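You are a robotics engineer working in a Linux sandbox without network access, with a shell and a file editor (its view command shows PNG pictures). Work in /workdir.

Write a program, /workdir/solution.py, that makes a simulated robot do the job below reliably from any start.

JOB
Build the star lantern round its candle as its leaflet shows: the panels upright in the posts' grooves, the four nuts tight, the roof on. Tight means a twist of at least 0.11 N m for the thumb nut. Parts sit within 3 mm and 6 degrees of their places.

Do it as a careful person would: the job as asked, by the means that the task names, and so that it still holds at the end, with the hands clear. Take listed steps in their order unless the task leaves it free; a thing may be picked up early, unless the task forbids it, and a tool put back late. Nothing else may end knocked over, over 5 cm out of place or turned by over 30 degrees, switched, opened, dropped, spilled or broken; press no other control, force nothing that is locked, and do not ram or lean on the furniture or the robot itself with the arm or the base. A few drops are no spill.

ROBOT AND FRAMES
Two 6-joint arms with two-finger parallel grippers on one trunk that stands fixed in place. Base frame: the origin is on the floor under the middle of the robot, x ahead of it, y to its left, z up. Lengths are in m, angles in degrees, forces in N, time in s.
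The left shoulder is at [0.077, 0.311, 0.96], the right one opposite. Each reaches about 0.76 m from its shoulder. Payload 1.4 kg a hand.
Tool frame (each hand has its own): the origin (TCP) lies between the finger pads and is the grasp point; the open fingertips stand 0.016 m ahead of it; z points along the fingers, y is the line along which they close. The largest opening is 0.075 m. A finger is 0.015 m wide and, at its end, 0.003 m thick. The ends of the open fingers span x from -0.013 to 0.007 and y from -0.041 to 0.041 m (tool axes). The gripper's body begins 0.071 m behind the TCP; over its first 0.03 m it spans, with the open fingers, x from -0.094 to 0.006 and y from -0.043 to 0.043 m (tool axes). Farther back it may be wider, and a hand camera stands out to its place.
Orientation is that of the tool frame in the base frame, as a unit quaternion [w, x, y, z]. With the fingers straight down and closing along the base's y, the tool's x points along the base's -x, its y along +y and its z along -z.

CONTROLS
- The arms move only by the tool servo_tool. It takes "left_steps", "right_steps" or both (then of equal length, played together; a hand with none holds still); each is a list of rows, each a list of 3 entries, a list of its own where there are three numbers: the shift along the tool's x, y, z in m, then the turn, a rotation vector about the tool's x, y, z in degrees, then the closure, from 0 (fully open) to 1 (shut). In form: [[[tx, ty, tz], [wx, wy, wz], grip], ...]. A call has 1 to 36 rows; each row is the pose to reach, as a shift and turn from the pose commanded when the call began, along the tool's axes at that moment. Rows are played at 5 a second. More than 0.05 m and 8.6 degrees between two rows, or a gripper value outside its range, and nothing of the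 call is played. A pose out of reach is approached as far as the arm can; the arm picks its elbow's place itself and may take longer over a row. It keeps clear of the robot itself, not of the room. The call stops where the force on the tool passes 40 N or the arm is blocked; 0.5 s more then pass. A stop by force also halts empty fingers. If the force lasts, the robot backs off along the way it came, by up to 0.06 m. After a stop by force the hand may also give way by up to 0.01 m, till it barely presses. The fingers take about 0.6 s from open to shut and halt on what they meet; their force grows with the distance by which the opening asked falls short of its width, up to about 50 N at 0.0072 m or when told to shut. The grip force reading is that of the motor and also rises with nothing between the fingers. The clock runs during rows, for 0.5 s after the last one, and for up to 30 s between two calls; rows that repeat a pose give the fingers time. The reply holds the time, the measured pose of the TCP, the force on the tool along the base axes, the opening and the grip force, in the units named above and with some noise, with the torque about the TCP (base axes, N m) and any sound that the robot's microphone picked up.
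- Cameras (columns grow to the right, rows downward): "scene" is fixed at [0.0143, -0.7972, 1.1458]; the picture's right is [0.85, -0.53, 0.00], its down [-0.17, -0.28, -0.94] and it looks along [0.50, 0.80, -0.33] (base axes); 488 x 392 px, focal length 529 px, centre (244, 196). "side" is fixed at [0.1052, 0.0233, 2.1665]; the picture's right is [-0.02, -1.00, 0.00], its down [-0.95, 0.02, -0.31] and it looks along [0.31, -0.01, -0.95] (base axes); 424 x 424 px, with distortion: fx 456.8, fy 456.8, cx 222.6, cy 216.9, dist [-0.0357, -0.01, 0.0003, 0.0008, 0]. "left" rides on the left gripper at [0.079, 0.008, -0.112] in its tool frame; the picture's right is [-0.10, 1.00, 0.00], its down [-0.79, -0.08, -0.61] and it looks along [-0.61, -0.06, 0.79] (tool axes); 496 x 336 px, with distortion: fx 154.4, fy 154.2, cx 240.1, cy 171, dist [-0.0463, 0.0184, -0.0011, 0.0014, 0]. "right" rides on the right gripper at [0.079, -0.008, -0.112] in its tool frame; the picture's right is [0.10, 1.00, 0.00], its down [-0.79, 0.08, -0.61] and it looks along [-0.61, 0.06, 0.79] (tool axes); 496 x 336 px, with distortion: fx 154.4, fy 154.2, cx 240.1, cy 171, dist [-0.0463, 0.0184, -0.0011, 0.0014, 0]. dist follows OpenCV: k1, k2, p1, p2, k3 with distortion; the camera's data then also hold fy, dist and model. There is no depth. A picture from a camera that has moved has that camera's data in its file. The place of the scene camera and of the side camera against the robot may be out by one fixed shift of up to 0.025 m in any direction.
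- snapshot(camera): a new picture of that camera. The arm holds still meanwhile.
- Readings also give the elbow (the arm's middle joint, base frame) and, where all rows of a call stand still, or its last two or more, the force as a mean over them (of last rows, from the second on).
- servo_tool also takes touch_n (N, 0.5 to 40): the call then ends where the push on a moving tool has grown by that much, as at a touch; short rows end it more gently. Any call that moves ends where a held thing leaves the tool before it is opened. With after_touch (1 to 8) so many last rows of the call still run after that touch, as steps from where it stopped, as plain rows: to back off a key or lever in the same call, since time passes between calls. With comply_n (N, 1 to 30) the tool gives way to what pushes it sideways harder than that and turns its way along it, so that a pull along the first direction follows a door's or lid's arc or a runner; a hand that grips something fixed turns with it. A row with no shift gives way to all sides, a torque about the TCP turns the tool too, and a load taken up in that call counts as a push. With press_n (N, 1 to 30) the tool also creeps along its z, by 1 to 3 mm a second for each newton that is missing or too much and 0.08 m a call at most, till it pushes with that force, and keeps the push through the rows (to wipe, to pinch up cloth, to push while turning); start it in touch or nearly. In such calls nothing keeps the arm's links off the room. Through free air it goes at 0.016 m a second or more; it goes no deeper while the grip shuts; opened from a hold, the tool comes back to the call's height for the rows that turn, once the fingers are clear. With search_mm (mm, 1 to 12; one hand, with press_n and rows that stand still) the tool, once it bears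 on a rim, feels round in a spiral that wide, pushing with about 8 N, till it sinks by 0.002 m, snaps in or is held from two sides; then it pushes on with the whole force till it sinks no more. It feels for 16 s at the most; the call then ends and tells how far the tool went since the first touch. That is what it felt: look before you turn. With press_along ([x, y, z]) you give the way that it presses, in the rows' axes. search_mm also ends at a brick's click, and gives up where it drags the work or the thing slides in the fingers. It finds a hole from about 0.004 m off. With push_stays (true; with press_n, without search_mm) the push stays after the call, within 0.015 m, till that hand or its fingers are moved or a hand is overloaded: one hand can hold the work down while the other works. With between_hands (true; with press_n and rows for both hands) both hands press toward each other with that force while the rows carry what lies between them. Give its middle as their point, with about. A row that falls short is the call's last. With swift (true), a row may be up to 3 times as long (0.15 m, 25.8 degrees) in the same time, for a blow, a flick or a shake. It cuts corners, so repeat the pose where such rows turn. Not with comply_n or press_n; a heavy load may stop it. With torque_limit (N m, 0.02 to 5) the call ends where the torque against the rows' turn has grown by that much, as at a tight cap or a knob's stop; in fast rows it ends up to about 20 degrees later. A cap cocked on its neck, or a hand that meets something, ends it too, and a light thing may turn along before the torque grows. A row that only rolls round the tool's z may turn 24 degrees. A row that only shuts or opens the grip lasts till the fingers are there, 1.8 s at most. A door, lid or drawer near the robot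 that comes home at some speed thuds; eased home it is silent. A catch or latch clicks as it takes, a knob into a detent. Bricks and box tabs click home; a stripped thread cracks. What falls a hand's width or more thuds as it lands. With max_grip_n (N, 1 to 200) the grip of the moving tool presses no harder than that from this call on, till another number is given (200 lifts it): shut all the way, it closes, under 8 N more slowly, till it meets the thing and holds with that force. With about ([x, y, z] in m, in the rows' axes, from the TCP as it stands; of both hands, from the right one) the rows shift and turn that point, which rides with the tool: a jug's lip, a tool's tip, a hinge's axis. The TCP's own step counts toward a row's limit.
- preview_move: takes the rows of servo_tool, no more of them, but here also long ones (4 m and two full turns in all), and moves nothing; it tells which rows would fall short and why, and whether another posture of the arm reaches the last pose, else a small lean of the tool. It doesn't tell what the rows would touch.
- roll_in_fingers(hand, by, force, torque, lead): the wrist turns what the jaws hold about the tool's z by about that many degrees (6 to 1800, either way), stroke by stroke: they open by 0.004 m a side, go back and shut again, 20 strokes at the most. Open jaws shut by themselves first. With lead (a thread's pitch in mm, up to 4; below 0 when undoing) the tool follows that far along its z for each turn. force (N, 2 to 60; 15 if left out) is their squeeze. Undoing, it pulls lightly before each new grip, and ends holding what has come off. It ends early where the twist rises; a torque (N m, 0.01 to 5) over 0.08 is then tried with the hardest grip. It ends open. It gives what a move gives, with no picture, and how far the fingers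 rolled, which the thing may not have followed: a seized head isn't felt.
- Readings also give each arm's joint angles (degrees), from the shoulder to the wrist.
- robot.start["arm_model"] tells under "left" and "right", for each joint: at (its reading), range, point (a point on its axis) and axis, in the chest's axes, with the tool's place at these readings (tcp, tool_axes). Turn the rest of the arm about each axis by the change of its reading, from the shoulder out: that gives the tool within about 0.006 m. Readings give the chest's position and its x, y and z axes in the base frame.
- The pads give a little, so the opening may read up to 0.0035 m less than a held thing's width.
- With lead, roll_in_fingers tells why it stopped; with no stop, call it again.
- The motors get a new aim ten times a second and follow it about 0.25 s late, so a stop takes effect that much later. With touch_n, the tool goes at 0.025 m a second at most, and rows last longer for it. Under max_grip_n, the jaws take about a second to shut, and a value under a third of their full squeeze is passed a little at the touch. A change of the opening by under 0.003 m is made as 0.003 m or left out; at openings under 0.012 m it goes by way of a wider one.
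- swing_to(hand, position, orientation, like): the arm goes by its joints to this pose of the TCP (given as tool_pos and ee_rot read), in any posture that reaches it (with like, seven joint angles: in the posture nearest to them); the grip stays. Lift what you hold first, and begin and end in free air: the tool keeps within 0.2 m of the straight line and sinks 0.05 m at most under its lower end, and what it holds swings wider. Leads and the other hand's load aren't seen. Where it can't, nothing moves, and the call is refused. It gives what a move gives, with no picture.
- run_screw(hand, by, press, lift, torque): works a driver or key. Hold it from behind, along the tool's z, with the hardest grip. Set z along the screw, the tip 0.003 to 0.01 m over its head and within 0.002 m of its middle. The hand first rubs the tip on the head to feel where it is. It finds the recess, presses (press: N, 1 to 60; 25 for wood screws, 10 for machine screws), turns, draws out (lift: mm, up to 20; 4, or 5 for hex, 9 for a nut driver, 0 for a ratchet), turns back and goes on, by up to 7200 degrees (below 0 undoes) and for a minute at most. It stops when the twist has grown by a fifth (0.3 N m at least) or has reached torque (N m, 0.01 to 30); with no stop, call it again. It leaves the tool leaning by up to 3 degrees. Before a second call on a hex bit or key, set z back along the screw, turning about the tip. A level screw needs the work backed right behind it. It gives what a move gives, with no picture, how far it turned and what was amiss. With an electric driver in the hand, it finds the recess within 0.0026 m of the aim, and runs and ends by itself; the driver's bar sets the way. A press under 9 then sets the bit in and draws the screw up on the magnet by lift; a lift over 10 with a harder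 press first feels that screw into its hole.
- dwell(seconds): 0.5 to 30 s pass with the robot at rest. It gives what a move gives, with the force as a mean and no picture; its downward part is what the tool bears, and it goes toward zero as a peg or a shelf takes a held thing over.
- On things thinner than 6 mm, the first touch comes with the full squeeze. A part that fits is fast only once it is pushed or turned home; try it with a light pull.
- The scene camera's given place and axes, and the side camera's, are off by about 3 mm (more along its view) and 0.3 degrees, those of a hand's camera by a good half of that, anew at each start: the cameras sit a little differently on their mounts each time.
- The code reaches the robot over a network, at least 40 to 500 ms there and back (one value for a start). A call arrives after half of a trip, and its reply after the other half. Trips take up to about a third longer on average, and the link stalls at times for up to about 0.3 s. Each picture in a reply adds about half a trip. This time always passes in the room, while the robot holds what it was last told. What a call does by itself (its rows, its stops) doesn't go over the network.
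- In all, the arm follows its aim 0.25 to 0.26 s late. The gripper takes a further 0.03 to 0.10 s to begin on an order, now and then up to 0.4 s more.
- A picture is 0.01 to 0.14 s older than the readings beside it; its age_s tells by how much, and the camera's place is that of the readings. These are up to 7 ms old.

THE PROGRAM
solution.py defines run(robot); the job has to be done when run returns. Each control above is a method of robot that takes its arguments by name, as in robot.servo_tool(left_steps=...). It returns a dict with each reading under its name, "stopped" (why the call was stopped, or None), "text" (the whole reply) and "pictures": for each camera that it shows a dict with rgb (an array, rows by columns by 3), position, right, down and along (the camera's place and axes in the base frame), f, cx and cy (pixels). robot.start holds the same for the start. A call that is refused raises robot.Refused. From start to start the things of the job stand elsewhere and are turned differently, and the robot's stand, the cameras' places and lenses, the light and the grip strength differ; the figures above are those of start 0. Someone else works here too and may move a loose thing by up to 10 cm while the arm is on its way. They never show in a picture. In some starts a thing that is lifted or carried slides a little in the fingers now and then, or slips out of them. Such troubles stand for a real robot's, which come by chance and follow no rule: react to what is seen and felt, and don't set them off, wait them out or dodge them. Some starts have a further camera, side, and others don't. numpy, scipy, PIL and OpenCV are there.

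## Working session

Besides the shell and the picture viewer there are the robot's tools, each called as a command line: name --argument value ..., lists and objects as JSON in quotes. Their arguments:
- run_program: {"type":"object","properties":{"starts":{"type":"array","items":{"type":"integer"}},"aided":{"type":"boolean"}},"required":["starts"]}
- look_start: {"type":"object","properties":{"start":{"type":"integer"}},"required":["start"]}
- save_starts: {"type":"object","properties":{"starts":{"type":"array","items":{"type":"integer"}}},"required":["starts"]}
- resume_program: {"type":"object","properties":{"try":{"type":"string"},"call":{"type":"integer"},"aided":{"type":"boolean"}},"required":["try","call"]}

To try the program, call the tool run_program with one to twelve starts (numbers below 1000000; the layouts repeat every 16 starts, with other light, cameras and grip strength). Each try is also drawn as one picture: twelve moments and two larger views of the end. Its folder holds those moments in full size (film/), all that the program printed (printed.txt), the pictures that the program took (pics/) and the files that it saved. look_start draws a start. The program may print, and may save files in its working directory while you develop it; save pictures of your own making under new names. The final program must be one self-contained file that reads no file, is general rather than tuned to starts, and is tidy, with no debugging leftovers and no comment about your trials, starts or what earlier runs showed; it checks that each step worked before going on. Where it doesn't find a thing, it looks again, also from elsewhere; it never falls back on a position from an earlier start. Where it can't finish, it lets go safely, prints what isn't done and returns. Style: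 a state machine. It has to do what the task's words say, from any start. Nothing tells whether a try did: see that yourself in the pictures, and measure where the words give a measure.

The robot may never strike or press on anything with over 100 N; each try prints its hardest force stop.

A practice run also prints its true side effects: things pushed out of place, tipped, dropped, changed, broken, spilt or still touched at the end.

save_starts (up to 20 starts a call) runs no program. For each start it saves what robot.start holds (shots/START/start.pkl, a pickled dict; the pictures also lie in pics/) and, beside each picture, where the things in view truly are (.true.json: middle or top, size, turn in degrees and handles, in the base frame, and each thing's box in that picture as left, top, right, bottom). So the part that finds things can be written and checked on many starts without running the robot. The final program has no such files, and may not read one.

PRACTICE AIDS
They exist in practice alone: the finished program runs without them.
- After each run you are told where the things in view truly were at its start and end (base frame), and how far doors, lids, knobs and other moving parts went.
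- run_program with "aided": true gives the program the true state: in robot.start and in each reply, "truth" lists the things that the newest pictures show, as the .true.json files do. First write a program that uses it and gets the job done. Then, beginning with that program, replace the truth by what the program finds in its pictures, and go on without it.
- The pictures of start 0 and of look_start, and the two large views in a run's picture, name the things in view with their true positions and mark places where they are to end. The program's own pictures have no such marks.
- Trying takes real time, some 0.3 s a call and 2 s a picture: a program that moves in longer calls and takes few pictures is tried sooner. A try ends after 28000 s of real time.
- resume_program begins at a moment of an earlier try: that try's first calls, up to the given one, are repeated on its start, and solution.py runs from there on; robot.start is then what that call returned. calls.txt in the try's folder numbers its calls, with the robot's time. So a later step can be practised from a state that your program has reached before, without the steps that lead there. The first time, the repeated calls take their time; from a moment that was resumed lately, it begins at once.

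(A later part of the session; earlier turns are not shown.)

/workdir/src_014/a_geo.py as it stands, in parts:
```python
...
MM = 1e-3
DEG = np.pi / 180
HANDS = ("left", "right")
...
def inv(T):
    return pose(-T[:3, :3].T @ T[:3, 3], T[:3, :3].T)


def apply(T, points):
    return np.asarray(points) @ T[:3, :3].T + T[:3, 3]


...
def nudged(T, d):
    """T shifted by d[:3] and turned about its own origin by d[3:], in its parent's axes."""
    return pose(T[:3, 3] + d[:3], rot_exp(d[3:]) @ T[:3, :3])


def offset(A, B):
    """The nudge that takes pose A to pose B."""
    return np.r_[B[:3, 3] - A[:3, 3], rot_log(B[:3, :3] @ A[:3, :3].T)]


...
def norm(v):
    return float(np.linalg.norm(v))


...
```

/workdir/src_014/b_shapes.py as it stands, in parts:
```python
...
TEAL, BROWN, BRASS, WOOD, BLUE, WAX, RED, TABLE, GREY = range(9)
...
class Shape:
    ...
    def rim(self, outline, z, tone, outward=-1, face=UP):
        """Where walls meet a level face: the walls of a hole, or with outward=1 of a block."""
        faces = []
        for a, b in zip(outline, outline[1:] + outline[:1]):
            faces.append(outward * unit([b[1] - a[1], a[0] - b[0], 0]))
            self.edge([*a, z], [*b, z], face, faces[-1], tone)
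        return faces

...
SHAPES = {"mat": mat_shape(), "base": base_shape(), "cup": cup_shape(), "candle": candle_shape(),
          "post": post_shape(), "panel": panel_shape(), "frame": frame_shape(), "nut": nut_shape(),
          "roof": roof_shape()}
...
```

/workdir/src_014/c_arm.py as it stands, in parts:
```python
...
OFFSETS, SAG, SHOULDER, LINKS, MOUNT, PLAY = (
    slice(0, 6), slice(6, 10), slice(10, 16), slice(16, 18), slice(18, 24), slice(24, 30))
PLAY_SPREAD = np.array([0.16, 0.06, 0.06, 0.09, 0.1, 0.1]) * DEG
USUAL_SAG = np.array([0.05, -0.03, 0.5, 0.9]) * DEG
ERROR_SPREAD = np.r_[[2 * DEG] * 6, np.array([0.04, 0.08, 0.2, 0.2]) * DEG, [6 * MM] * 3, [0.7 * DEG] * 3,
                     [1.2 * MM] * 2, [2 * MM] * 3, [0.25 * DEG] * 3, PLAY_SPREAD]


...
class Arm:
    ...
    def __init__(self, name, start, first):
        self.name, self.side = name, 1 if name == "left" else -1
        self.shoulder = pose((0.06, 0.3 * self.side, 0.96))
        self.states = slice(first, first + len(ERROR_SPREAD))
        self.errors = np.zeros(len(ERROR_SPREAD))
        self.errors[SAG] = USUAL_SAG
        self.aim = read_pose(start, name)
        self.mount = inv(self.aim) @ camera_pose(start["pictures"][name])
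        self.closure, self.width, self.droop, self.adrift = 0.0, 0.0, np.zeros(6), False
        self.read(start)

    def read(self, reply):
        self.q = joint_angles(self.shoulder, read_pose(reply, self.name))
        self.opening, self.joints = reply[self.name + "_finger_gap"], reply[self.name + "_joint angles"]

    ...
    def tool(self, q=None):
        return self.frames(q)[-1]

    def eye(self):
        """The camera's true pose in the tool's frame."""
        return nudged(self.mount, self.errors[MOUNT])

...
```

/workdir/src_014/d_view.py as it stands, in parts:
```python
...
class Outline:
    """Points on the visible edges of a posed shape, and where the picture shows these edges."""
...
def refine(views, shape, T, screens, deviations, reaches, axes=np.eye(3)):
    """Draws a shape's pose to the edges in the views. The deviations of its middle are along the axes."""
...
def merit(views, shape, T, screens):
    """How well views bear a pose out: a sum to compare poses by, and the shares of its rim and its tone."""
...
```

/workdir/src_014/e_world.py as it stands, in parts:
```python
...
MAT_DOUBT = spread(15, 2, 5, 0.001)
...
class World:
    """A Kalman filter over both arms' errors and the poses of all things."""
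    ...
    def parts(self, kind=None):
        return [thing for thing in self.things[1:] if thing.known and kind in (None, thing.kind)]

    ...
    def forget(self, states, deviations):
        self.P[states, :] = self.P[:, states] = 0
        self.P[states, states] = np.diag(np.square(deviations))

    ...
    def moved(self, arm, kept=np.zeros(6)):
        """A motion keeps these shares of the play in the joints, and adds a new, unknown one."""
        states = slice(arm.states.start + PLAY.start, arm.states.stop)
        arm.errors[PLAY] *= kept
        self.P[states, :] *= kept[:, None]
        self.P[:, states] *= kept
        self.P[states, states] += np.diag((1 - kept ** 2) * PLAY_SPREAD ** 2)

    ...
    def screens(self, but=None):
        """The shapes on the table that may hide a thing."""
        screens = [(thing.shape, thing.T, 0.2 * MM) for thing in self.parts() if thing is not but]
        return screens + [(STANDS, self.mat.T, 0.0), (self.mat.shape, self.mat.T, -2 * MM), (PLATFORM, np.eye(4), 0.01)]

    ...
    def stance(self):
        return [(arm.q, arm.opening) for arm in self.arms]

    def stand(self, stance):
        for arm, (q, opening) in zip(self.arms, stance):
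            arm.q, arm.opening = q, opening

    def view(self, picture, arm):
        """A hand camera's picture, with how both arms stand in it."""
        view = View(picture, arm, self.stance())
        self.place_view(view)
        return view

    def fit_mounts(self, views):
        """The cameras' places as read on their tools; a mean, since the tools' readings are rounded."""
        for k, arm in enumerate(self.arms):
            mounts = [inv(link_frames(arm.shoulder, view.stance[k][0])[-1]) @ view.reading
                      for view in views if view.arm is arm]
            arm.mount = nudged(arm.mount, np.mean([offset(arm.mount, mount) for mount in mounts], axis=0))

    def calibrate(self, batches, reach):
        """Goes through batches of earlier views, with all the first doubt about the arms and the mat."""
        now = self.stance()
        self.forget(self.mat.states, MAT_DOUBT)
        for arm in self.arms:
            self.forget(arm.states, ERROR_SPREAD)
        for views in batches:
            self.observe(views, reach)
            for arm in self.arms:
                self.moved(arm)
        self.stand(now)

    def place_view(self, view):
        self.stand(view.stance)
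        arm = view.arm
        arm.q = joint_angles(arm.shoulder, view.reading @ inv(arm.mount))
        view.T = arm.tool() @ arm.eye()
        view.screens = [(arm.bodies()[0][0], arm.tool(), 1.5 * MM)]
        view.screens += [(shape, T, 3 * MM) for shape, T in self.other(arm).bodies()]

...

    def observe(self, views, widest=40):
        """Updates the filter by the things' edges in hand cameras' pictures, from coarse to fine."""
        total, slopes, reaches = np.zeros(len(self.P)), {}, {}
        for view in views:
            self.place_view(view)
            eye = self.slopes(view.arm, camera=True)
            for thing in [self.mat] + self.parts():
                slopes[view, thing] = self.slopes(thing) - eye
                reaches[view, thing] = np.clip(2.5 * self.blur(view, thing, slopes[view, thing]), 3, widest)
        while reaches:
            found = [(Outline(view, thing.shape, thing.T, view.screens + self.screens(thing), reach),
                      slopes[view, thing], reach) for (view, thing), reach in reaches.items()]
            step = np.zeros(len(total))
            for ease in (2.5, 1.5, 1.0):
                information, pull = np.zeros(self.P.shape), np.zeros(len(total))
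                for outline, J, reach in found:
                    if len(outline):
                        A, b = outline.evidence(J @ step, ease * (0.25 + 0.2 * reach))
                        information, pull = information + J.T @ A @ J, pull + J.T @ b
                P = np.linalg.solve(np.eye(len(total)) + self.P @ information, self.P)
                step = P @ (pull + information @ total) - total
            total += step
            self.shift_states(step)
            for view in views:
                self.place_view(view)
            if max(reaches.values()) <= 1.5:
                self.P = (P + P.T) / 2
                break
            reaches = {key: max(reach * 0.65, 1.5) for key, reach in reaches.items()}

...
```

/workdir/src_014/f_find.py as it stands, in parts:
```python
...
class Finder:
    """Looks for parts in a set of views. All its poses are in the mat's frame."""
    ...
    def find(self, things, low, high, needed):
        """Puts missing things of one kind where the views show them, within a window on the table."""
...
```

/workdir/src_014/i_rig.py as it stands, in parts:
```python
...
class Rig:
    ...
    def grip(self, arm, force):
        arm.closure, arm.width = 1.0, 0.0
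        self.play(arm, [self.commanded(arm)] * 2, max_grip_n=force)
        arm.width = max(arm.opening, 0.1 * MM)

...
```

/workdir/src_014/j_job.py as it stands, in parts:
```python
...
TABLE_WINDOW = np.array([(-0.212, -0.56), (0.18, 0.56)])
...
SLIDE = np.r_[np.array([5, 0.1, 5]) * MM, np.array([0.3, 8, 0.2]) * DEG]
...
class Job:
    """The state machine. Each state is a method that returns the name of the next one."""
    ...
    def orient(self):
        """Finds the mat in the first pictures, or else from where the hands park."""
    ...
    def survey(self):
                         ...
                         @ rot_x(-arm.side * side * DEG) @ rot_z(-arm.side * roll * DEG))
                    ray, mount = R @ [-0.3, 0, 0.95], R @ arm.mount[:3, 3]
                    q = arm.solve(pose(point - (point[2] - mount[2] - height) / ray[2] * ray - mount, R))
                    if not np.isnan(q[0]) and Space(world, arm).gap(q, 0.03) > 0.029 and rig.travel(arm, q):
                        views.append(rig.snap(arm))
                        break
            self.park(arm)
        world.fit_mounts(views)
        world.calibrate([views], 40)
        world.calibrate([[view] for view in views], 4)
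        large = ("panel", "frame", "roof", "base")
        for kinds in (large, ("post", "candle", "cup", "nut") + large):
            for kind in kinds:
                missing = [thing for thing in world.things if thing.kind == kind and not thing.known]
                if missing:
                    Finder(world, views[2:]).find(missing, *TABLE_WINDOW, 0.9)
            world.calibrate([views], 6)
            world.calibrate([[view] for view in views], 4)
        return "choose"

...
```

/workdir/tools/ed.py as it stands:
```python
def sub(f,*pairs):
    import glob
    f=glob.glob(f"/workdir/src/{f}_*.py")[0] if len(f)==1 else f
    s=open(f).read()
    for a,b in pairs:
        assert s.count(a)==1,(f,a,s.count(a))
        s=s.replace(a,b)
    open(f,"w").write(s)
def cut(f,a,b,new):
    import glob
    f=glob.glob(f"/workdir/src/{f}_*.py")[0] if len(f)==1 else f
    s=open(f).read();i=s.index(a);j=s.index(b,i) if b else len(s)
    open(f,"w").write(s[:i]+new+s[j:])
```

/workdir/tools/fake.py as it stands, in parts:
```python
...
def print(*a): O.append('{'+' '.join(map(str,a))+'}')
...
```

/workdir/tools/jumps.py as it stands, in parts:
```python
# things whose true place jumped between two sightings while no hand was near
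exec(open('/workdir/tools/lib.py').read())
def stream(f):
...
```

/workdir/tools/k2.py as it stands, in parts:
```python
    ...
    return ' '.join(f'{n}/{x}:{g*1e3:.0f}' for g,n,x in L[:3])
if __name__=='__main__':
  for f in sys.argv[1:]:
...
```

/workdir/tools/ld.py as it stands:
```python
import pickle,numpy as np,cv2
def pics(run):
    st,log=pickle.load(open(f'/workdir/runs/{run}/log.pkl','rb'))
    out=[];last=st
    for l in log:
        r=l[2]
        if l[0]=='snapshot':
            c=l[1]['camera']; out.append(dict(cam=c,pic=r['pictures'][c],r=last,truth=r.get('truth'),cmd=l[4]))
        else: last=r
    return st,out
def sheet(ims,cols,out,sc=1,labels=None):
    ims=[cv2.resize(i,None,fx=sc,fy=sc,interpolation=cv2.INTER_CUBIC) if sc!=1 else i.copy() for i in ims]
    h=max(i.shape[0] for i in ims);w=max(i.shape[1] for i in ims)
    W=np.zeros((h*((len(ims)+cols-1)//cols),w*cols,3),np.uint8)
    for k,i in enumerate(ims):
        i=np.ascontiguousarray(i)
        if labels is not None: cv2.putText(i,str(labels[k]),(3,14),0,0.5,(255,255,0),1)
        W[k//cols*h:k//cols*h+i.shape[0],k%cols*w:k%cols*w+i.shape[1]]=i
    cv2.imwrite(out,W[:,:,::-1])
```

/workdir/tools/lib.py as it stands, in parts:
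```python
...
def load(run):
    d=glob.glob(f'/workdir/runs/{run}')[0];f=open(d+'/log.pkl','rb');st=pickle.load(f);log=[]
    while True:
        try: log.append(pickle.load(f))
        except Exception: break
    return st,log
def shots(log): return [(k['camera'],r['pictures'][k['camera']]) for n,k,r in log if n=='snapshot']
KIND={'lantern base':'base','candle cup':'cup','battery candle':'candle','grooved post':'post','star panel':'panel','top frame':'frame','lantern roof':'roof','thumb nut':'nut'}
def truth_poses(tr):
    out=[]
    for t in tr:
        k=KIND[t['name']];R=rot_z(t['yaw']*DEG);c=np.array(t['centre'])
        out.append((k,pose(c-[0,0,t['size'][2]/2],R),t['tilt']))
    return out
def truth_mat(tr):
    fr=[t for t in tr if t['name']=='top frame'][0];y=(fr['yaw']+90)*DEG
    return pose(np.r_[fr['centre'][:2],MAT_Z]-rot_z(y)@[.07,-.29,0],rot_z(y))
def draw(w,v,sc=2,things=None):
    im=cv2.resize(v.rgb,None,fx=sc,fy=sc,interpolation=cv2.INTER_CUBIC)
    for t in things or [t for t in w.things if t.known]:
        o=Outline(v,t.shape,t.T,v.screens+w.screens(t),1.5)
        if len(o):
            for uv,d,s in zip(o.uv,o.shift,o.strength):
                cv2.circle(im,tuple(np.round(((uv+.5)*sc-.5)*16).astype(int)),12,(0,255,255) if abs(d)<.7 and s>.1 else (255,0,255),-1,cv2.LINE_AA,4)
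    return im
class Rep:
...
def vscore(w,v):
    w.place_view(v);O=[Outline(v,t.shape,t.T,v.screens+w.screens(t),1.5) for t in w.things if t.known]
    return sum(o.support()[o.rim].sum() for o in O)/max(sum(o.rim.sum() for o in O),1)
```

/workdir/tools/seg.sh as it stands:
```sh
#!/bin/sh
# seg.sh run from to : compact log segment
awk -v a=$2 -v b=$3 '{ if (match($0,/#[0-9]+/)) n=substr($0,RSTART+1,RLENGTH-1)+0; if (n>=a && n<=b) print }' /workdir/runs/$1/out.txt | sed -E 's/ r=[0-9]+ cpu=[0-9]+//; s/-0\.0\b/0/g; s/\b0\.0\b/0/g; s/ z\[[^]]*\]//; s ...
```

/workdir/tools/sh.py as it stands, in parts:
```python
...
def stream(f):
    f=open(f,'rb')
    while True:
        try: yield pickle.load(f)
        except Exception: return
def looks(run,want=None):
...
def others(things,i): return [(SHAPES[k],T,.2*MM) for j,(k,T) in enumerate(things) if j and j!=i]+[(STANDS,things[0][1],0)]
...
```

```bash
cd /workdir; export OMP_NUM_THREADS=1 OPENBLAS_NUM_THREADS=1; cat > /tmp/an/s2.py <<'E'
import sys;A=sys.argv[1:];sys.argv=['x'];__name__='m'
exec(open('/workdir/tools/sh.py').read())
import re
def groups(run):
    "looks as (n, views, things, cur, state, held)"
    info={int(m[1]):(len(m[2]),' in[' in m[3]) for m in re.finditer(r'look#(\d+) (\w+)(.*)',open(f'/workdir/runs/{run}/out.txt').read())}
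    P={e[0]:e for e in stream(f'/workdir/runs/{run}/poses.pkl')};V={}
    for n,v,things,cur,state in looks(run):
        V[n]=v
        if n in info and things:
            k,held=info[n];yield n,[V[i] for i in range(n-k+1,n+1)],things,cur,state,held,P[n][4]
            V.clear()
if A and A[0]=='go':
    res=[];rng=np.random.default_rng(0)
    for run in A[1:]:
        for n,views,things,cur,state,held,arms in groups('014_start'+run):
            if not held or cur is None: continue
            kind,T=things[cur];sh=SHAPES[kind];scr=others(things,cur);tool=min((F[6] for F,o in arms),key=lambda F:norm(F[:3,3]-apply(T,sh.centre)))
            for trial in (0,1):
                d=np.zeros(6)
                if trial: d=np.r_[rng.normal(0,4*MM),0,rng.normal(0,4*MM),0,rng.normal(0,7*DEG),0]
                S=tool@nudged(np.eye(4),d)@inv(tool)@T
                R=refine(views,sh,S,scr,SLIDE,(14,9,6,3.5,2,1.5),tool[:3,:3])
                far=lambda X:np.linalg.norm(apply(X,sh.tips)-apply(T,sh.tips),axis=1).mean()*1e3
                res.append((run,n,kind,state,len(views),trial,far(S),far(R),*merit(views,sh,S,scr),*merit(views,sh,R,scr)))
    pickle.dump(res,open(f'/tmp/an/s2_{A[1]}.pkl','wb'))
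E
(python /tmp/an/s2.py go 32 34 35 37 38 39 & python /tmp/an/s2.py go 40 41 43 44 45 47; wait); cat > /tmp/an/s3.py <<'E'
import pickle,numpy as np,glob
R=sum((pickle.load(open(f,'rb')) for f in glob.glob('/tmp/an/s2_*.pkl')),[])
print(len(R))
for r in R:
    run,n,kind,state,nv,trial,fs,fr,h,he,ht,t,te,tt=r
    if not trial and t>h+.15*abs(h)+4: print(run,n,kind,state,nv,f'moved {fr:.1f} here {h:.0f} {he:.2f} {ht:.2f} there {t:.0f} {te:.2f} {tt:.2f}')
for kind in sorted({r[2] for r in R}):
    X=np.array([r[6:] for r in R if r[2]==kind and r[5] and r[6]>3]);ok=X[:,1]<1.5;acc=X[:,5]>X[:,2]+.15*abs(X[:,2])+4
    print(kind,len(X),'found',ok.mean().round(2),'acc',(ok&acc).mean().round(2),'wrong acc',(~ok&acc&(X[:,1]>X[:,0])).mean().round(2),'edge gain',np.percentile((X[:,6]-X[:,3])[ok],[5,25,50]).round(2),'gain',np.percentile((X[:,5]-X[:,2])[ok],[5,25,50]).round(0),'there',np.percentile(X[ok,6],[5,25,50]).round(2),'here',np.percentile(X[ok,3],[50,75,95]).round(2))
E
python /tmp/an/s3.py
```

```text
1700
40 368 candle insert 2 moved 12.2 here -41 0.06 0.19 there -29 0.04 0.22
41 264 post align 2 moved 0.4 here 9 0.26 0.47 there 20 0.26 0.48
43 500 roof insert 2 moved 0.5 here 196 0.48 0.93 there 237 0.61 0.94
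43 630 roof put 1 moved 3.0 here 64 0.16 0.85 there 91 0.36 0.89
43 720 roof put 1 moved 3.4 here 69 0.17 0.87 there 119 0.46 0.94
44 78 nut align 1 moved 9.2 here 2 0.13 0.58 there 9 0.29 0.74
44 80 nut align 1 moved 8.7 here 5 0.18 0.69 there 10 0.32 0.81
45 450 roof insert 2 moved 1.2 here 139 0.29 0.91 there 196 0.56 0.93
45 456 roof insert 2 moved 1.3 here 146 0.32 0.91 there 196 0.56 0.93
45 470 roof insert 2 moved 1.3 here 145 0.31 0.92 there 196 0.56 0.94
45 476 roof insert 2 moved 1.4 here 151 0.31 0.93 there 203 0.59 0.94
45 495 roof insert 2 moved 1.2 here 152 0.32 0.92 there 203 0.57 0.94
45 501 roof insert 2 moved 1.2 here 156 0.35 0.92 there 194 0.54 0.93
47 137 base put 1 moved 4.6 here 140 0.13 0.85 there 247 0.38 0.89
47 197 post align 2 moved 6.8 here 84 0.36 0.70 there 108 0.38 0.77
47 200 post align 2 moved 7.0 here 104 0.38 0.76 there 149 0.53 0.80
34 275 cup align 2 moved 5.9 here -15 0.23 0.44 there -1 0.13 0.54
34 278 cup align 2 moved 2.2 here -38 0.03 0.37 there -19 0.12 0.41
34 281 cup align 2 moved 2.2 here -56 0.06 0.12 there -33 0.14 0.20
34 292 cup recover 1 moved 19.6 here -27 0.05 0.26 there 21 0.24 0.81
37 358 panel insert 2 moved 2.3 here -3 0.21 0.23 there 2 0.21 0.43
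37 548 roof insert 2 moved 3.8 here 124 0.27 0.92 there 172 0.47 0.94
38 188 post insert 2 moved 6.3 here 28 0.29 0.65 there 59 0.56 0.76
base 34 found 0.76 acc 0.76 wrong acc 0.03 edge gain [0.26 0.32 0.36] gain [113. 156. 194.] there [0.31 0.39 0.45] here [0.06 0.11 0.17]
candle 17 found 0.47 acc 0.41 wrong acc 0.12 edge gain [0.14 0.26 0.31] gain [10. 22. 25.] there [0.21 0.35 0.41] here [0.06 0.09 0.11]
cup 34 found 0.38 acc 0.35 wrong acc 0.15 edge gain [0.06 0.1  0.16] gain [ 9. 17. 22.] there [0.1  0.16 0.25] here [0.06 0.1  0.14]
frame 42 found 0.95 acc 0.95 wrong acc 0.0 edge gain [0.27 0.3  0.36] gain [125. 157. 195.] there [0.37 0.4  0.43] here [0.08 0.11 0.13]
nut 106 found 0.54 acc 0.5 wrong acc 0.07 edge gain [0.11 0.21 0.27] gain [ 5.  7. 10.] there [0.17 0.25 0.32] here [0.03 0.06 0.12]
panel 136 found 0.63 acc 0.6 wrong acc 0.05 edge gain [0.11 0.24 0.33] gain [ 9. 32. 51.] there [0.36 0.44 0.5 ] here [0.18 0.24 0.31]
post 213 found 0.76 acc 0.74 wrong acc 0.03 edge gain [0.11 0.19 0.26] gain [16. 33. 48.] there [0.27 0.36 0.46] here [0.17 0.22 0.3 ]
roof 166 found 0.94 acc 0.94 wrong acc 0.0 edge gain [0.31 0.41 0.47] gain [ 65. 100. 118.] there [0.47 0.5  0.56] here [0.08 0.14 0.21]
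```

```bash
cd /workdir; export OMP_NUM_THREADS=1 OPENBLAS_NUM_THREADS=1; tools/seg.sh 014_start44 66 100 140; python tools/sh.py 014_start44 4 40 3.3 72 76 78 80 82 84 94 98
```

```text
L66 r m[0.36 0.68] T[385 -130 757] yaw-70 t0
#66 t=174 plan nut
#66 t=174 take nut right seat=0 at[410 -100 757] tilt0 yaw-6 tool 0/0 slant0 open29 stop0
L69 r grasp[1.8 -0.4 -45.5 -0.2 0.1 -0.5] m[0.46 0.74] T[385 -130 757] yaw-70 t0
L71 r grasp[-0.2 0.2 0.6 0 -0.3 0.1] m[0.32 0.72] T[385 -130 757] yaw-70 t0
L75 r goal[4.7 -74.7 -102.1 0.3 0.1 144.5] in[-0.1 -0.2 -0.3 0 0.3 0] m[0.31 0.66] T?
#75 t=194 carry nut
#77 t=208 align nut
L78 r goal[-0.7 -1.4 14.5 0 -0.3 0.3] in[-0.1 -0.3 -0.4 0 0.5 0] m[0.13 0.58] T?
L80 r goal[-0.6 -0.5 2.1 -0.3 -0.3 0.1] in[0.1 0 -0.2 0 0.6 0] m[0.18 0.69] T?
L82 r goal[-0.2 -1.4 3.2 -0.3 -0.1 0] in[-8.7 0.1 6.2 0 -10.5 0] m[0.25 0.81] T?
L84 r goal[0.3 -0.8 5.4 -0.1 0 0.1] in[-9.1 0.1 6.8 0 -10.6 0] m[0.27 0.82] T?
L86 r goal[0.2 -0.7 6.0 -0.4 -0.2 0.1] in[-9.5 0.1 7.3 0 -10.4 0] m[0.29 0.82] T?
L88 r goal[1.1 -1.9 5.2 -0.1 -0.2 0.1] in[-9.8 0.2 7.8 0 -10.4 0] m[0.30 0.81] T?
L90 r goal[0 -2.4 4.5 -0.3 -0.2 0] in[-10.0 0.2 8.2 0 -10.3 0] m[0.31 0.81] T?
#90 t=234 thread nut
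M91 [1.0] [-0.9 -0.8 -1.9] aim[-0.8 -0.5 0.6] F[-0 -2 -1]
L92 r goal[-0.5 -2.0 -2.4 -0.4 0.1 0.4] in[-10.2 0.2 8.5 0 -10.3 0] m[0.32 0.81] T? base[362.4 16.2] 90.1
setback in thread: there is no room to start the nut
#92 t=240 recover nut
L94 r goal[-1.2 -3.5 7.7 -1.0 0.3 0.3] in[-10.4 0.3 9.1 0 -10.2 0] m[0.35 0.82] T?
#94 t=242 carry nut
#95 t=244 align nut
L98 rl goal[-0.7 -2.4 10.1 -0.4 0.2 0.3] in[-0.2 0 0.2 0 -0.1 0] m[0.18 0.46] T?Traceback (most recent call last):
  File "/workdir/tools/sh.py", line 23, in <module>
    _,v,things,cur,state=L[n];im=cv2.resize(v.rgb,None,fx=sc,fy=sc,interpolation=cv2.INTER_CUBIC if sc>1 else cv2.INTER_AREA)
                         ~^^^
KeyError: 72
```

View /workdir/o.png

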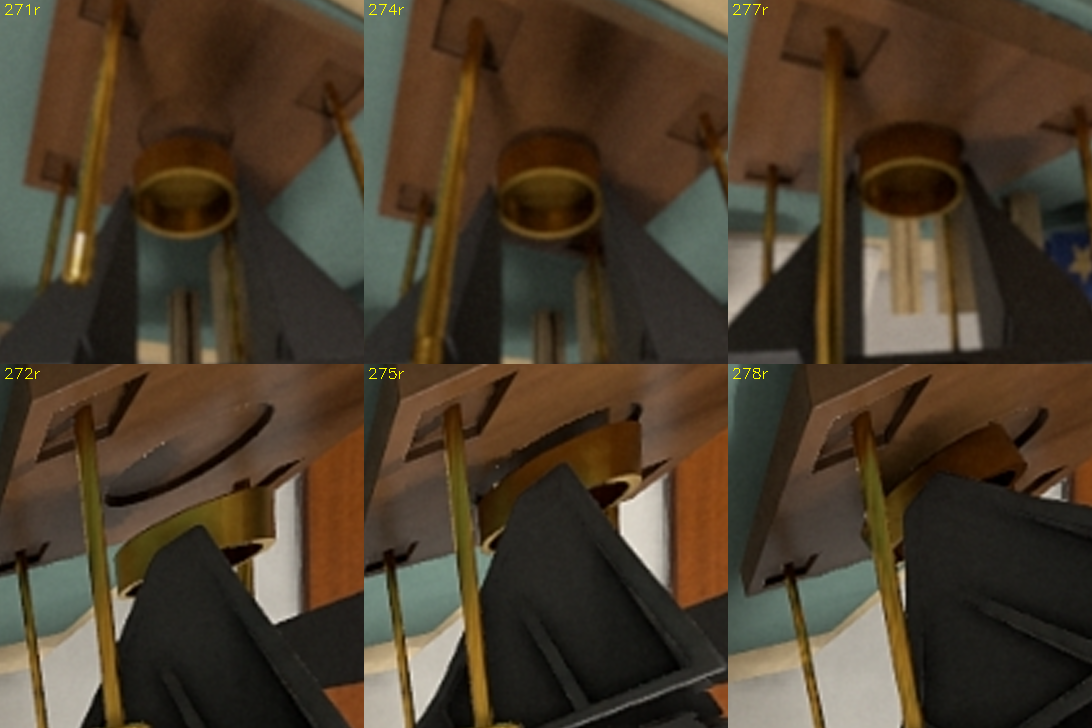

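```bash
cd /workdir; export OMP_NUM_THREADS=1 OPENBLAS_NUM_THREADS=1; python tools/sh.py 014_start44 4 40 3.3 75 78 80 82 90 94 97 98
```

```text
(no output)
```

View /workdir/o.png

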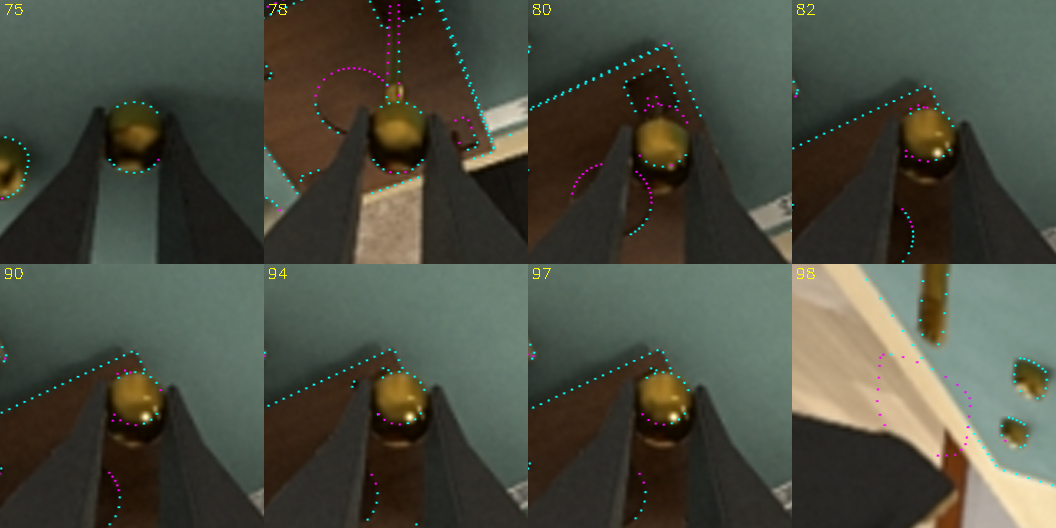

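```bash
cd /workdir; export OMP_NUM_THREADS=1 OPENBLAS_NUM_THREADS=1; cat > /tmp/an/ed1.py <<'E'
exec(open('/workdir/tools/ed.py').read())
sub('c',('''USUAL_SAG = np.array([0.05, -0.03, 0.5, 0.9]) * DEG
ERROR_SPREAD = np.r_[[2 * DEG] * 6, np.array([0.04, 0.08, 0.2, 0.2]) * DEG, [6 * MM] * 3, [0.7 * DEG] * 3,
                     [1.2 * MM] * 2, [2 * MM] * 3, [0.25 * DEG] * 3, PLAY_SPREAD]
''','''USUAL_ERRORS = np.r_[np.zeros(6), 0.05, 0, 0.4, 1.25, np.zeros(4), -0.7, np.zeros(15)] * DEG
ERROR_SPREAD = np.r_[np.array([1.6, 0.9, 0.9, 2.5, 2.5, 3.5, 0.04, 0.08, 0.2, 0.2]) * DEG, [6 * MM] * 3,
                     [0.7 * DEG] * 3, [0.6 * MM] * 2, [2 * MM] * 3, [0.25 * DEG] * 3, PLAY_SPREAD]
'''),('''        self.errors = np.zeros(len(ERROR_SPREAD))
        self.errors[SAG] = USUAL_SAG
''','''        self.errors = USUAL_ERRORS.copy()
'''),('0.0, 0.0, np.zeros(6), False','0.0, 0.0, np.zeros(6), True'))
cut('e','    def calibrate(','    def place_view','''    def calibrate(self, views, reach):
        """Goes through earlier views with all the first doubt: all at once, then one by one, as the play differs."""
        now = self.stance()
        for batches, widest in (([views], reach), ([[view] for view in views], 4)):
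            learned = np.zeros(len(self.P))
            self.forget(self.mat.states, MAT_DOUBT)
            for arm in self.arms:
                self.forget(arm.states, ERROR_SPREAD)
                learned[arm.states] = (arm.errors - USUAL_ERRORS) * (len(batches) == 1)
            for batch in batches:
                self.observe(batch, widest, learned)
                for arm in self.arms:
                    self.moved(arm)
        self.stand(now)

''')
sub('e',('''    def observe(self, views, widest=40):
        """Updates the filter by the things' edges in hand cameras' pictures, from coarse to fine."""
        total, slopes, reaches = np.zeros(len(self.P)), {}, {}
''','''    def observe(self, views, widest=40, learned=0):
        """Updates the filter by the things' edges in hand cameras' pictures, from coarse to fine.

        The states may have been drawn to the same pictures before, by so much as learned.
        """
        total, slopes, reaches = np.zeros(len(self.P)) + learned, {}, {}
'''))
sub('j',('''        world.calibrate([views], 40)
        world.calibrate([[view] for view in views], 4)
''','''        world.calibrate(views, 40)
'''),('''            world.calibrate([views], 6)
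            world.calibrate([[view] for view in views], 4)
''','''            world.calibrate(views, 6)
'''))
E
python /tmp/an/ed1.py; cat > /tmp/an/r3.py <<'E'
exec(open('/workdir/tools/lib.py').read())
for s in sys.argv[1:]:
    st,log=load('014_start'+s);r=Rep(st,log);job=Job(r);w=job.world
    for a in w.arms: a.adrift=False
    V=[];_cal=World.calibrate
    def cal(self,views,reach,_cal=_cal): _cal(self,views,reach);V[:]=views
    World.calibrate=cal
    # follow the logged snapshots irrespective of the planned moves
    snaps=[i for i,e in enumerate(log) if e[0]=='snapshot']
    job.orient();n_end=int([l for l in open(f'/workdir/runs/014_start{s}/out.txt') if ' choose' in l][0].split()[0][1:])
    views=[];state=dict(st)
    def upto(i):
        d=dict(st)
        for e in log[:i]: d.update(e[2])
        for a in w.arms: a.read(d)
    for i in snaps:
        if i<n_end: upto(i);views.append(w.view(log[i][2]['pictures'][log[i][1]['camera']],w.arms[HANDS.index(log[i][1]['camera'])]))
    upto(n_end);w.fit_mounts(views);w.calibrate(views,40);large=("panel","frame","roof","base")
    for kinds in (large,("post","candle","cup","nut")+large):
        for kind in kinds:
            missing=[t for t in w.things if t.kind==kind and not t.known]
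            if missing: Finder(w,views[2:]).find(missing,*TABLE_WINDOW,0.9)
        w.calibrate(views,6)
    World.calibrate=_cal
    sc=np.array([vscore(w,v) for v in views]);E=[(a.errors-USUAL_ERRORS)/ERROR_SPREAD for a in w.arms]
    tr=truth_poses(st['truth']);M=truth_mat(st['truth']);err=[]
    for t in w.parts():
        k,T,_=min((x for x in tr if x[0]==t.kind),key=lambda x:norm((inv(M)@x[1]-t.local)[:3,3]),default=(None,np.eye(4),0));err.append(norm((t.local-inv(M)@T)[:2,3])*1e3)
    k=next(i for i in range(n_end,len(log)) if 'max_grip_n' in log[i][1]);later=[]
    for i in snaps:
        if n_end<=i<k:
            upto(i);a=w.arms[HANDS.index(log[i][1]['camera'])];w.moved(a);v=w.view(log[i][2]['pictures'][a.name],a);w.observe([v]);later.append(vscore(w,v))
    print(s,len(w.parts()),'score',sc.mean().round(3),np.sort(sc)[:3].round(2),'later',np.round(later,2),'chi',[round(norm(e)**2) for e in E],'max',[(int(np.abs(e).argmax()),round(e[np.abs(e).argmax()],1)) for e in E],'err',np.sort(err)[-4:].round(0),'mat',(offset(M,w.mat.T)*([1e3]*3+[57.3]*3))[[0,1,2,5]].round(0),flush=True)
E
(python /tmp/an/r3.py 38 32 34 35 37 39 & python /tmp/an/r3.py 41 40 43 44 45 47; wait)
```

```text
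41 16 score 0.34 [0.11 0.16 0.17] later [0.4  0.45 0.51 0.48] chi [24, 9] max [(20, np.float64(-2.0)), (20, np.float64(1.7))] err [  3.  11.  99. 100.] mat [0. 2. 1. 0.]
38 17 score 0.496 [0.34 0.37 0.4 ] later [0.33 0.45 0.52 0.46] chi [29, 12] max [(16, np.float64(-3.0)), (20, np.float64(2.2))] err [ 1.  1.  2. 86.] mat [-8.  4.  2.  1.]
40 17 score 0.515 [0.43 0.44 0.45] later [0.54 0.4  0.49 0.38] chi [9, 5] max [(20, np.float64(1.9)), (3, np.float64(-1.4))] err [  3.   3.   3. 112.] mat [14.  0. -2.  0.]
32 17 score 0.437 [0.33 0.37 0.4 ] later [0.42 0.34 0.42 0.39] chi [18, 6] max [(17, np.float64(-3.2)), (5, np.float64(1.4))] err [  2.   2.   5. 117.] mat [2. 6. 0. 1.]
43 17 score 0.477 [0.37 0.41 0.42] later [0.44 0.44 0.44 0.38] chi [5, 8] max [(3, np.float64(-1.0)), (3, np.float64(1.2))] err [  1.   1. 102. 173.] mat [  4. -10.   2.  -1.]
34 16 score 0.47 [0.32 0.33 0.36] later [0.27 0.36 0.57 0.52 0.43 0.45 0.44] chi [5, 8] max [(16, np.float64(1.2)), (20, np.float64(1.6))] err [ 1.  1.  2. 79.] mat [5. 1. 3. 0.]
44 17 score 0.478 [0.39 0.41 0.41] later [0.51 0.4  0.47 0.46 0.47] chi [6, 11] max [(4, np.float64(1.2)), (5, np.float64(-1.4))] err [ 1.  2.  2. 49.] mat [ -4. -16.  -0.  -1.]
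35 17 score 0.497 [0.42 0.43 0.44] later [0.42 0.48 0.4  0.39 0.37] chi [15, 9] max [(20, np.float64(2.3)), (8, np.float64(1.6))] err [  2.   2.   4. 155.] mat [-14.  -2.  -0.   0.]
45 17 score 0.472 [0.39 0.39 0.41] later [0.47 0.5  0.48 0.49] chi [15, 9] max [(17, np.float64(-2.0)), (7, np.float64(1.5))] err [ 1.  2.  2. 80.] mat [-13.  -4.  -2.  -0.]
37 17 score 0.435 [0.29 0.34 0.37] later [0.44 0.48 0.49 0.41] chi [11, 7] max [(16, np.float64(-1.8)), (7, np.float64(1.2))] err [ 1.  2.  5. 59.] mat [-10.  -0.   1.  -0.]
47 17 score 0.474 [0.41 0.42 0.43] later [0.46 0.49 0.54 0.49 0.49] chi [12, 12] max [(17, np.float64(-1.6)), (3, np.float64(-2.0))] err [  4.   4.   6. 137.] mat [13. 16.  1.  2.]
39 17 score 0.486 [0.39 0.39 0.41] later [0.48 0.47 0.48 0.44] chi [12, 11] max [(9, np.float64(1.8)), (7, np.float64(2.1))] err [ 3.  3. 20. 56.] mat [ 4. -6. -1. -1.]
```

```bash
cd /workdir; export OMP_NUM_THREADS=1 OPENBLAS_NUM_THREADS=1; cat > /tmp/an/r4.py <<'E'
exec(open('/workdir/tools/lib.py').read())
def setup(s):
    st,log=load('014_start'+s);job=Job(Rep(st,log));w=job.world
    job.orient();n_end=int([l for l in open(f'/workdir/runs/014_start{s}/out.txt') if ' choose' in l][0].split()[0][1:]);views=[]
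    def upto(i):
        d=dict(st)
        for e in log[:i]: d.update(e[2])
        for a in w.arms: a.read(d)
    for i,e in enumerate(log[:n_end]):
        if e[0]=='snapshot': upto(i);views.append(w.view(e[2]['pictures'][e[1]['camera']],w.arms[HANDS.index(e[1]['camera'])]))
    upto(n_end);w.fit_mounts(views);return st,log,w,views
if __name__=='__main__':
    st,log,w,views=setup(sys.argv[1]);w.calibrate(views,40);print(np.array([vscore(w,v) for v in views]).round(2))
    for a in w.arms: print(((a.errors-USUAL_ERRORS)/ERROR_SPREAD).round(1)[:24])
    print((offset(truth_mat(st['truth']),w.mat.T)*([1e3]*3+[57.3]*3)).round(1))
    sheet([(w.place_view(v),draw(w,v,.7))[1] for v in views[:2]+views[10:18]+views[2:4]],4,'/workdir/o.png')
E
python /tmp/an/r4.py 41
```

```text
[0.06 0.38 0.51 0.68 0.78 0.35 0.67 0.57 0.35 0.56 0.05 0.34 0.11 0.22 0.07 0.33 0.21 0.08]
[ 0.5 -0.7  1.1 -0.6  1.  -0.7  0.4  0.5  0.4  0.7 -0.5  0.3  0.1  1.   0.2  0.2 -0.7 -1.1  0.7 -0.8 -3.  -0.5 -0.5  0.2]
[-0.3  0.2  0.9  0.  -0.6  1.1  0.4 -0.3  0.5 -0.2  0.6 -0.1 -0.3 -0.1 -0.4 -0.1  0.  -0.8 -0.7  0.8 -0.5  0.6  0.7 -0.1]
[-0.6  3.3  0.7 -0.   0.  -0.1]
```

View /workdir/o.png

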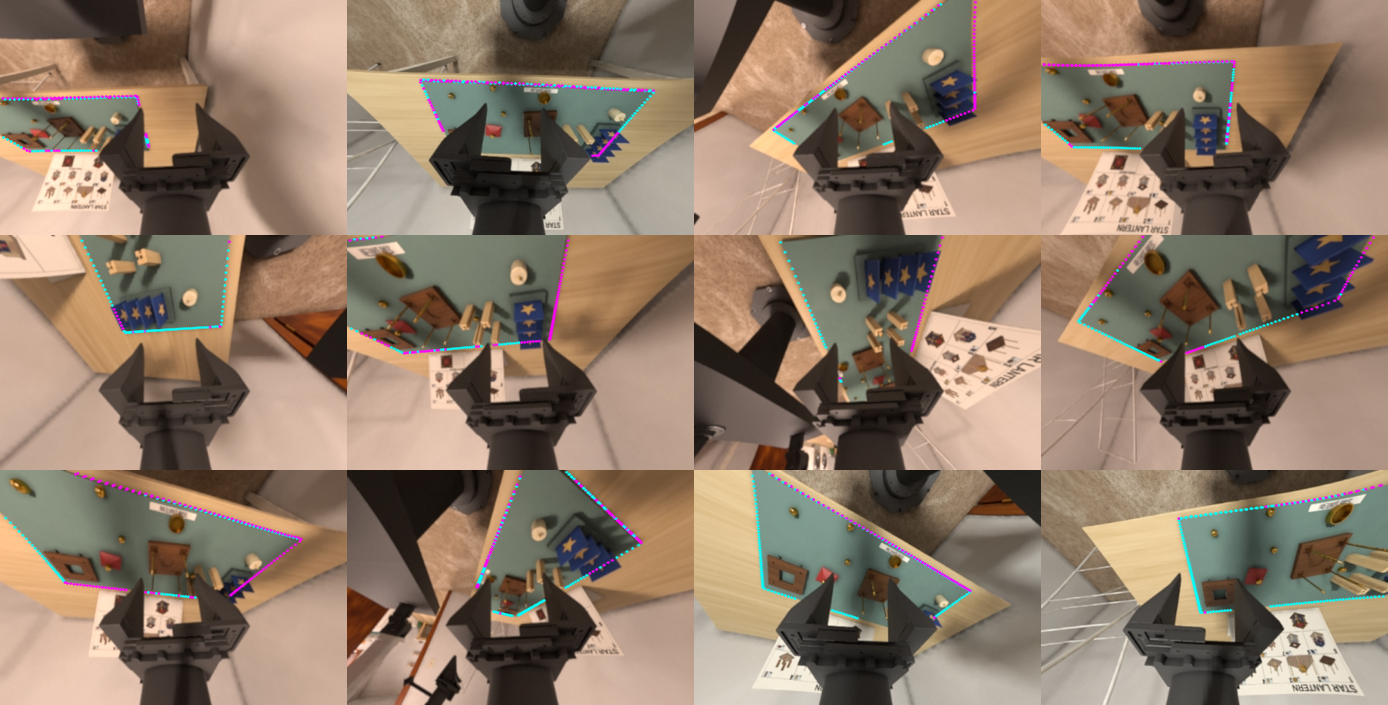

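```bash
cd /workdir; export OMP_NUM_THREADS=1 OPENBLAS_NUM_THREADS=1; cat > /tmp/an/r5.py <<'E'
__name__='m';exec(open('/tmp/an/r4.py').read())
st,log,w,views=setup(sys.argv[1])
w.calibrate(views,40)
ims=[]
for k,(x,y) in ((10,(250,100)),(11,(230,50)),(13,(290,110)),(14,(290,100))):
    v=views[k];w.place_view(v);im=draw(w,v,4);ims.append(im[(y-35)*4:(y+35)*4,(x-45)*4:(x+45)*4])
    c=v.chances[TEAL];ims.append(cv2.resize(np.dstack([c,c,c])[y-35:y+35,x-45:x+45],None,fx=4,fy=4,interpolation=cv2.INTER_NEAREST))
sheet(ims,4,'/workdir/o.png')
for k in (10,11,13,14,17):
    v=views[k];w.place_view(v);o=Outline(v,w.mat.shape,w.mat.T,v.screens+w.screens(w.mat),4);P=apply(inv(w.mat.T),o.points)/MM
    for nm,m in (('front',P[:,0]<-179),('back',P[:,0]>179),('left',P[:,1]>379),('right',P[:,1]<-379)):
        for z in(0,-9):
            mm=m&(abs(P[:,2]-z)<.1)
            if mm.sum()>5: print(k,nm,z,mm.sum(),'rim',o.rim[mm].mean().round(1),np.percentile(o.shift[mm],[10,50,90]).round(1),o.strength[mm].mean().round(2))
print(log[10][2].get('pictures',st['pictures']).get('left',st['pictures']['left'])['dist'],{k:v for k,v in st['pictures']['left'].items() if k!='rgb'})
E
python /tmp/an/r5.py 41
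```

```text
10 front 0 56 rim 0.0 [-0.1 -0.   0.1] 0.48
10 front -9 56 rim 1.0 [-1.2 -0.8 -0.7] 0.14
10 back 0 18 rim 1.0 [-2.5 -0.3  0.1] 0.12
10 left 0 38 rim 1.0 [-4.4 -3.5  1.9] 0.1
10 right 0 10 rim 1.0 [-0.  0.  0.] 0.15
11 front 0 44 rim 0.0 [-1.6 -1.  -0.2] 0.46
11 front -9 45 rim 1.0 [-2.3 -1.8 -1.2] 0.74
11 back 0 28 rim 1.0 [-0.3  0.1  0.2] 0.87
11 left 0 42 rim 1.0 [-0.8 -0.6 -0. ] 0.69
11 right 0 11 rim 1.0 [-1.1  0.2  0.3] 0.2
13 front 0 6 rim 0.0 [0.9 0.9 1.1] 0.47
13 back 0 53 rim 1.0 [-0.9 -0.6  0. ] 0.63
13 left 0 44 rim 1.0 [-2.1 -1.9 -1.6] 0.7
13 right 0 15 rim 1.0 [-0.6  0.6  0.8] 0.32
14 front 0 24 rim 1.0 [0.2 0.4 0.5] 0.14
14 back 0 30 rim 1.0 [-1.  -0.9  2.8] 0.15
17 front 0 34 rim 0.0 [-2.8 -0.5 -0.1] 0.47
17 front -9 36 rim 1.0 [-1.1 -1.  -0.6] 0.13
17 back 0 46 rim 1.0 [-0.1  0.1  0.7] 0.13
17 left 0 43 rim 0.0 [0.6 0.9 1.6] 0.46
17 left -9 41 rim 1.0 [-3.4  0.3  1.1] 0.17
17 right 0 12 rim 1.0 [-0.2  0.3  0.7] 0.14
[-0.046  0.018 -0.001  0.001  0.   ] {'position': array([0.167, 0.487, 1.12 ]), 'right': array([0.095, 0.995, 0.012]), 'down': array([ 0.788, -0.083,  0.61 ]), 'along': array([ 0.608, -0.048, -0.792]), 'f': 154.4, 'cx': 240.1, 'cy': 171.0, 'fy': 154.2, 'dist': array([-0.046,  0.018, -0.001,  0.001,  0.   ]), 'model': 'radial', 'age_s': 0.052}
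```

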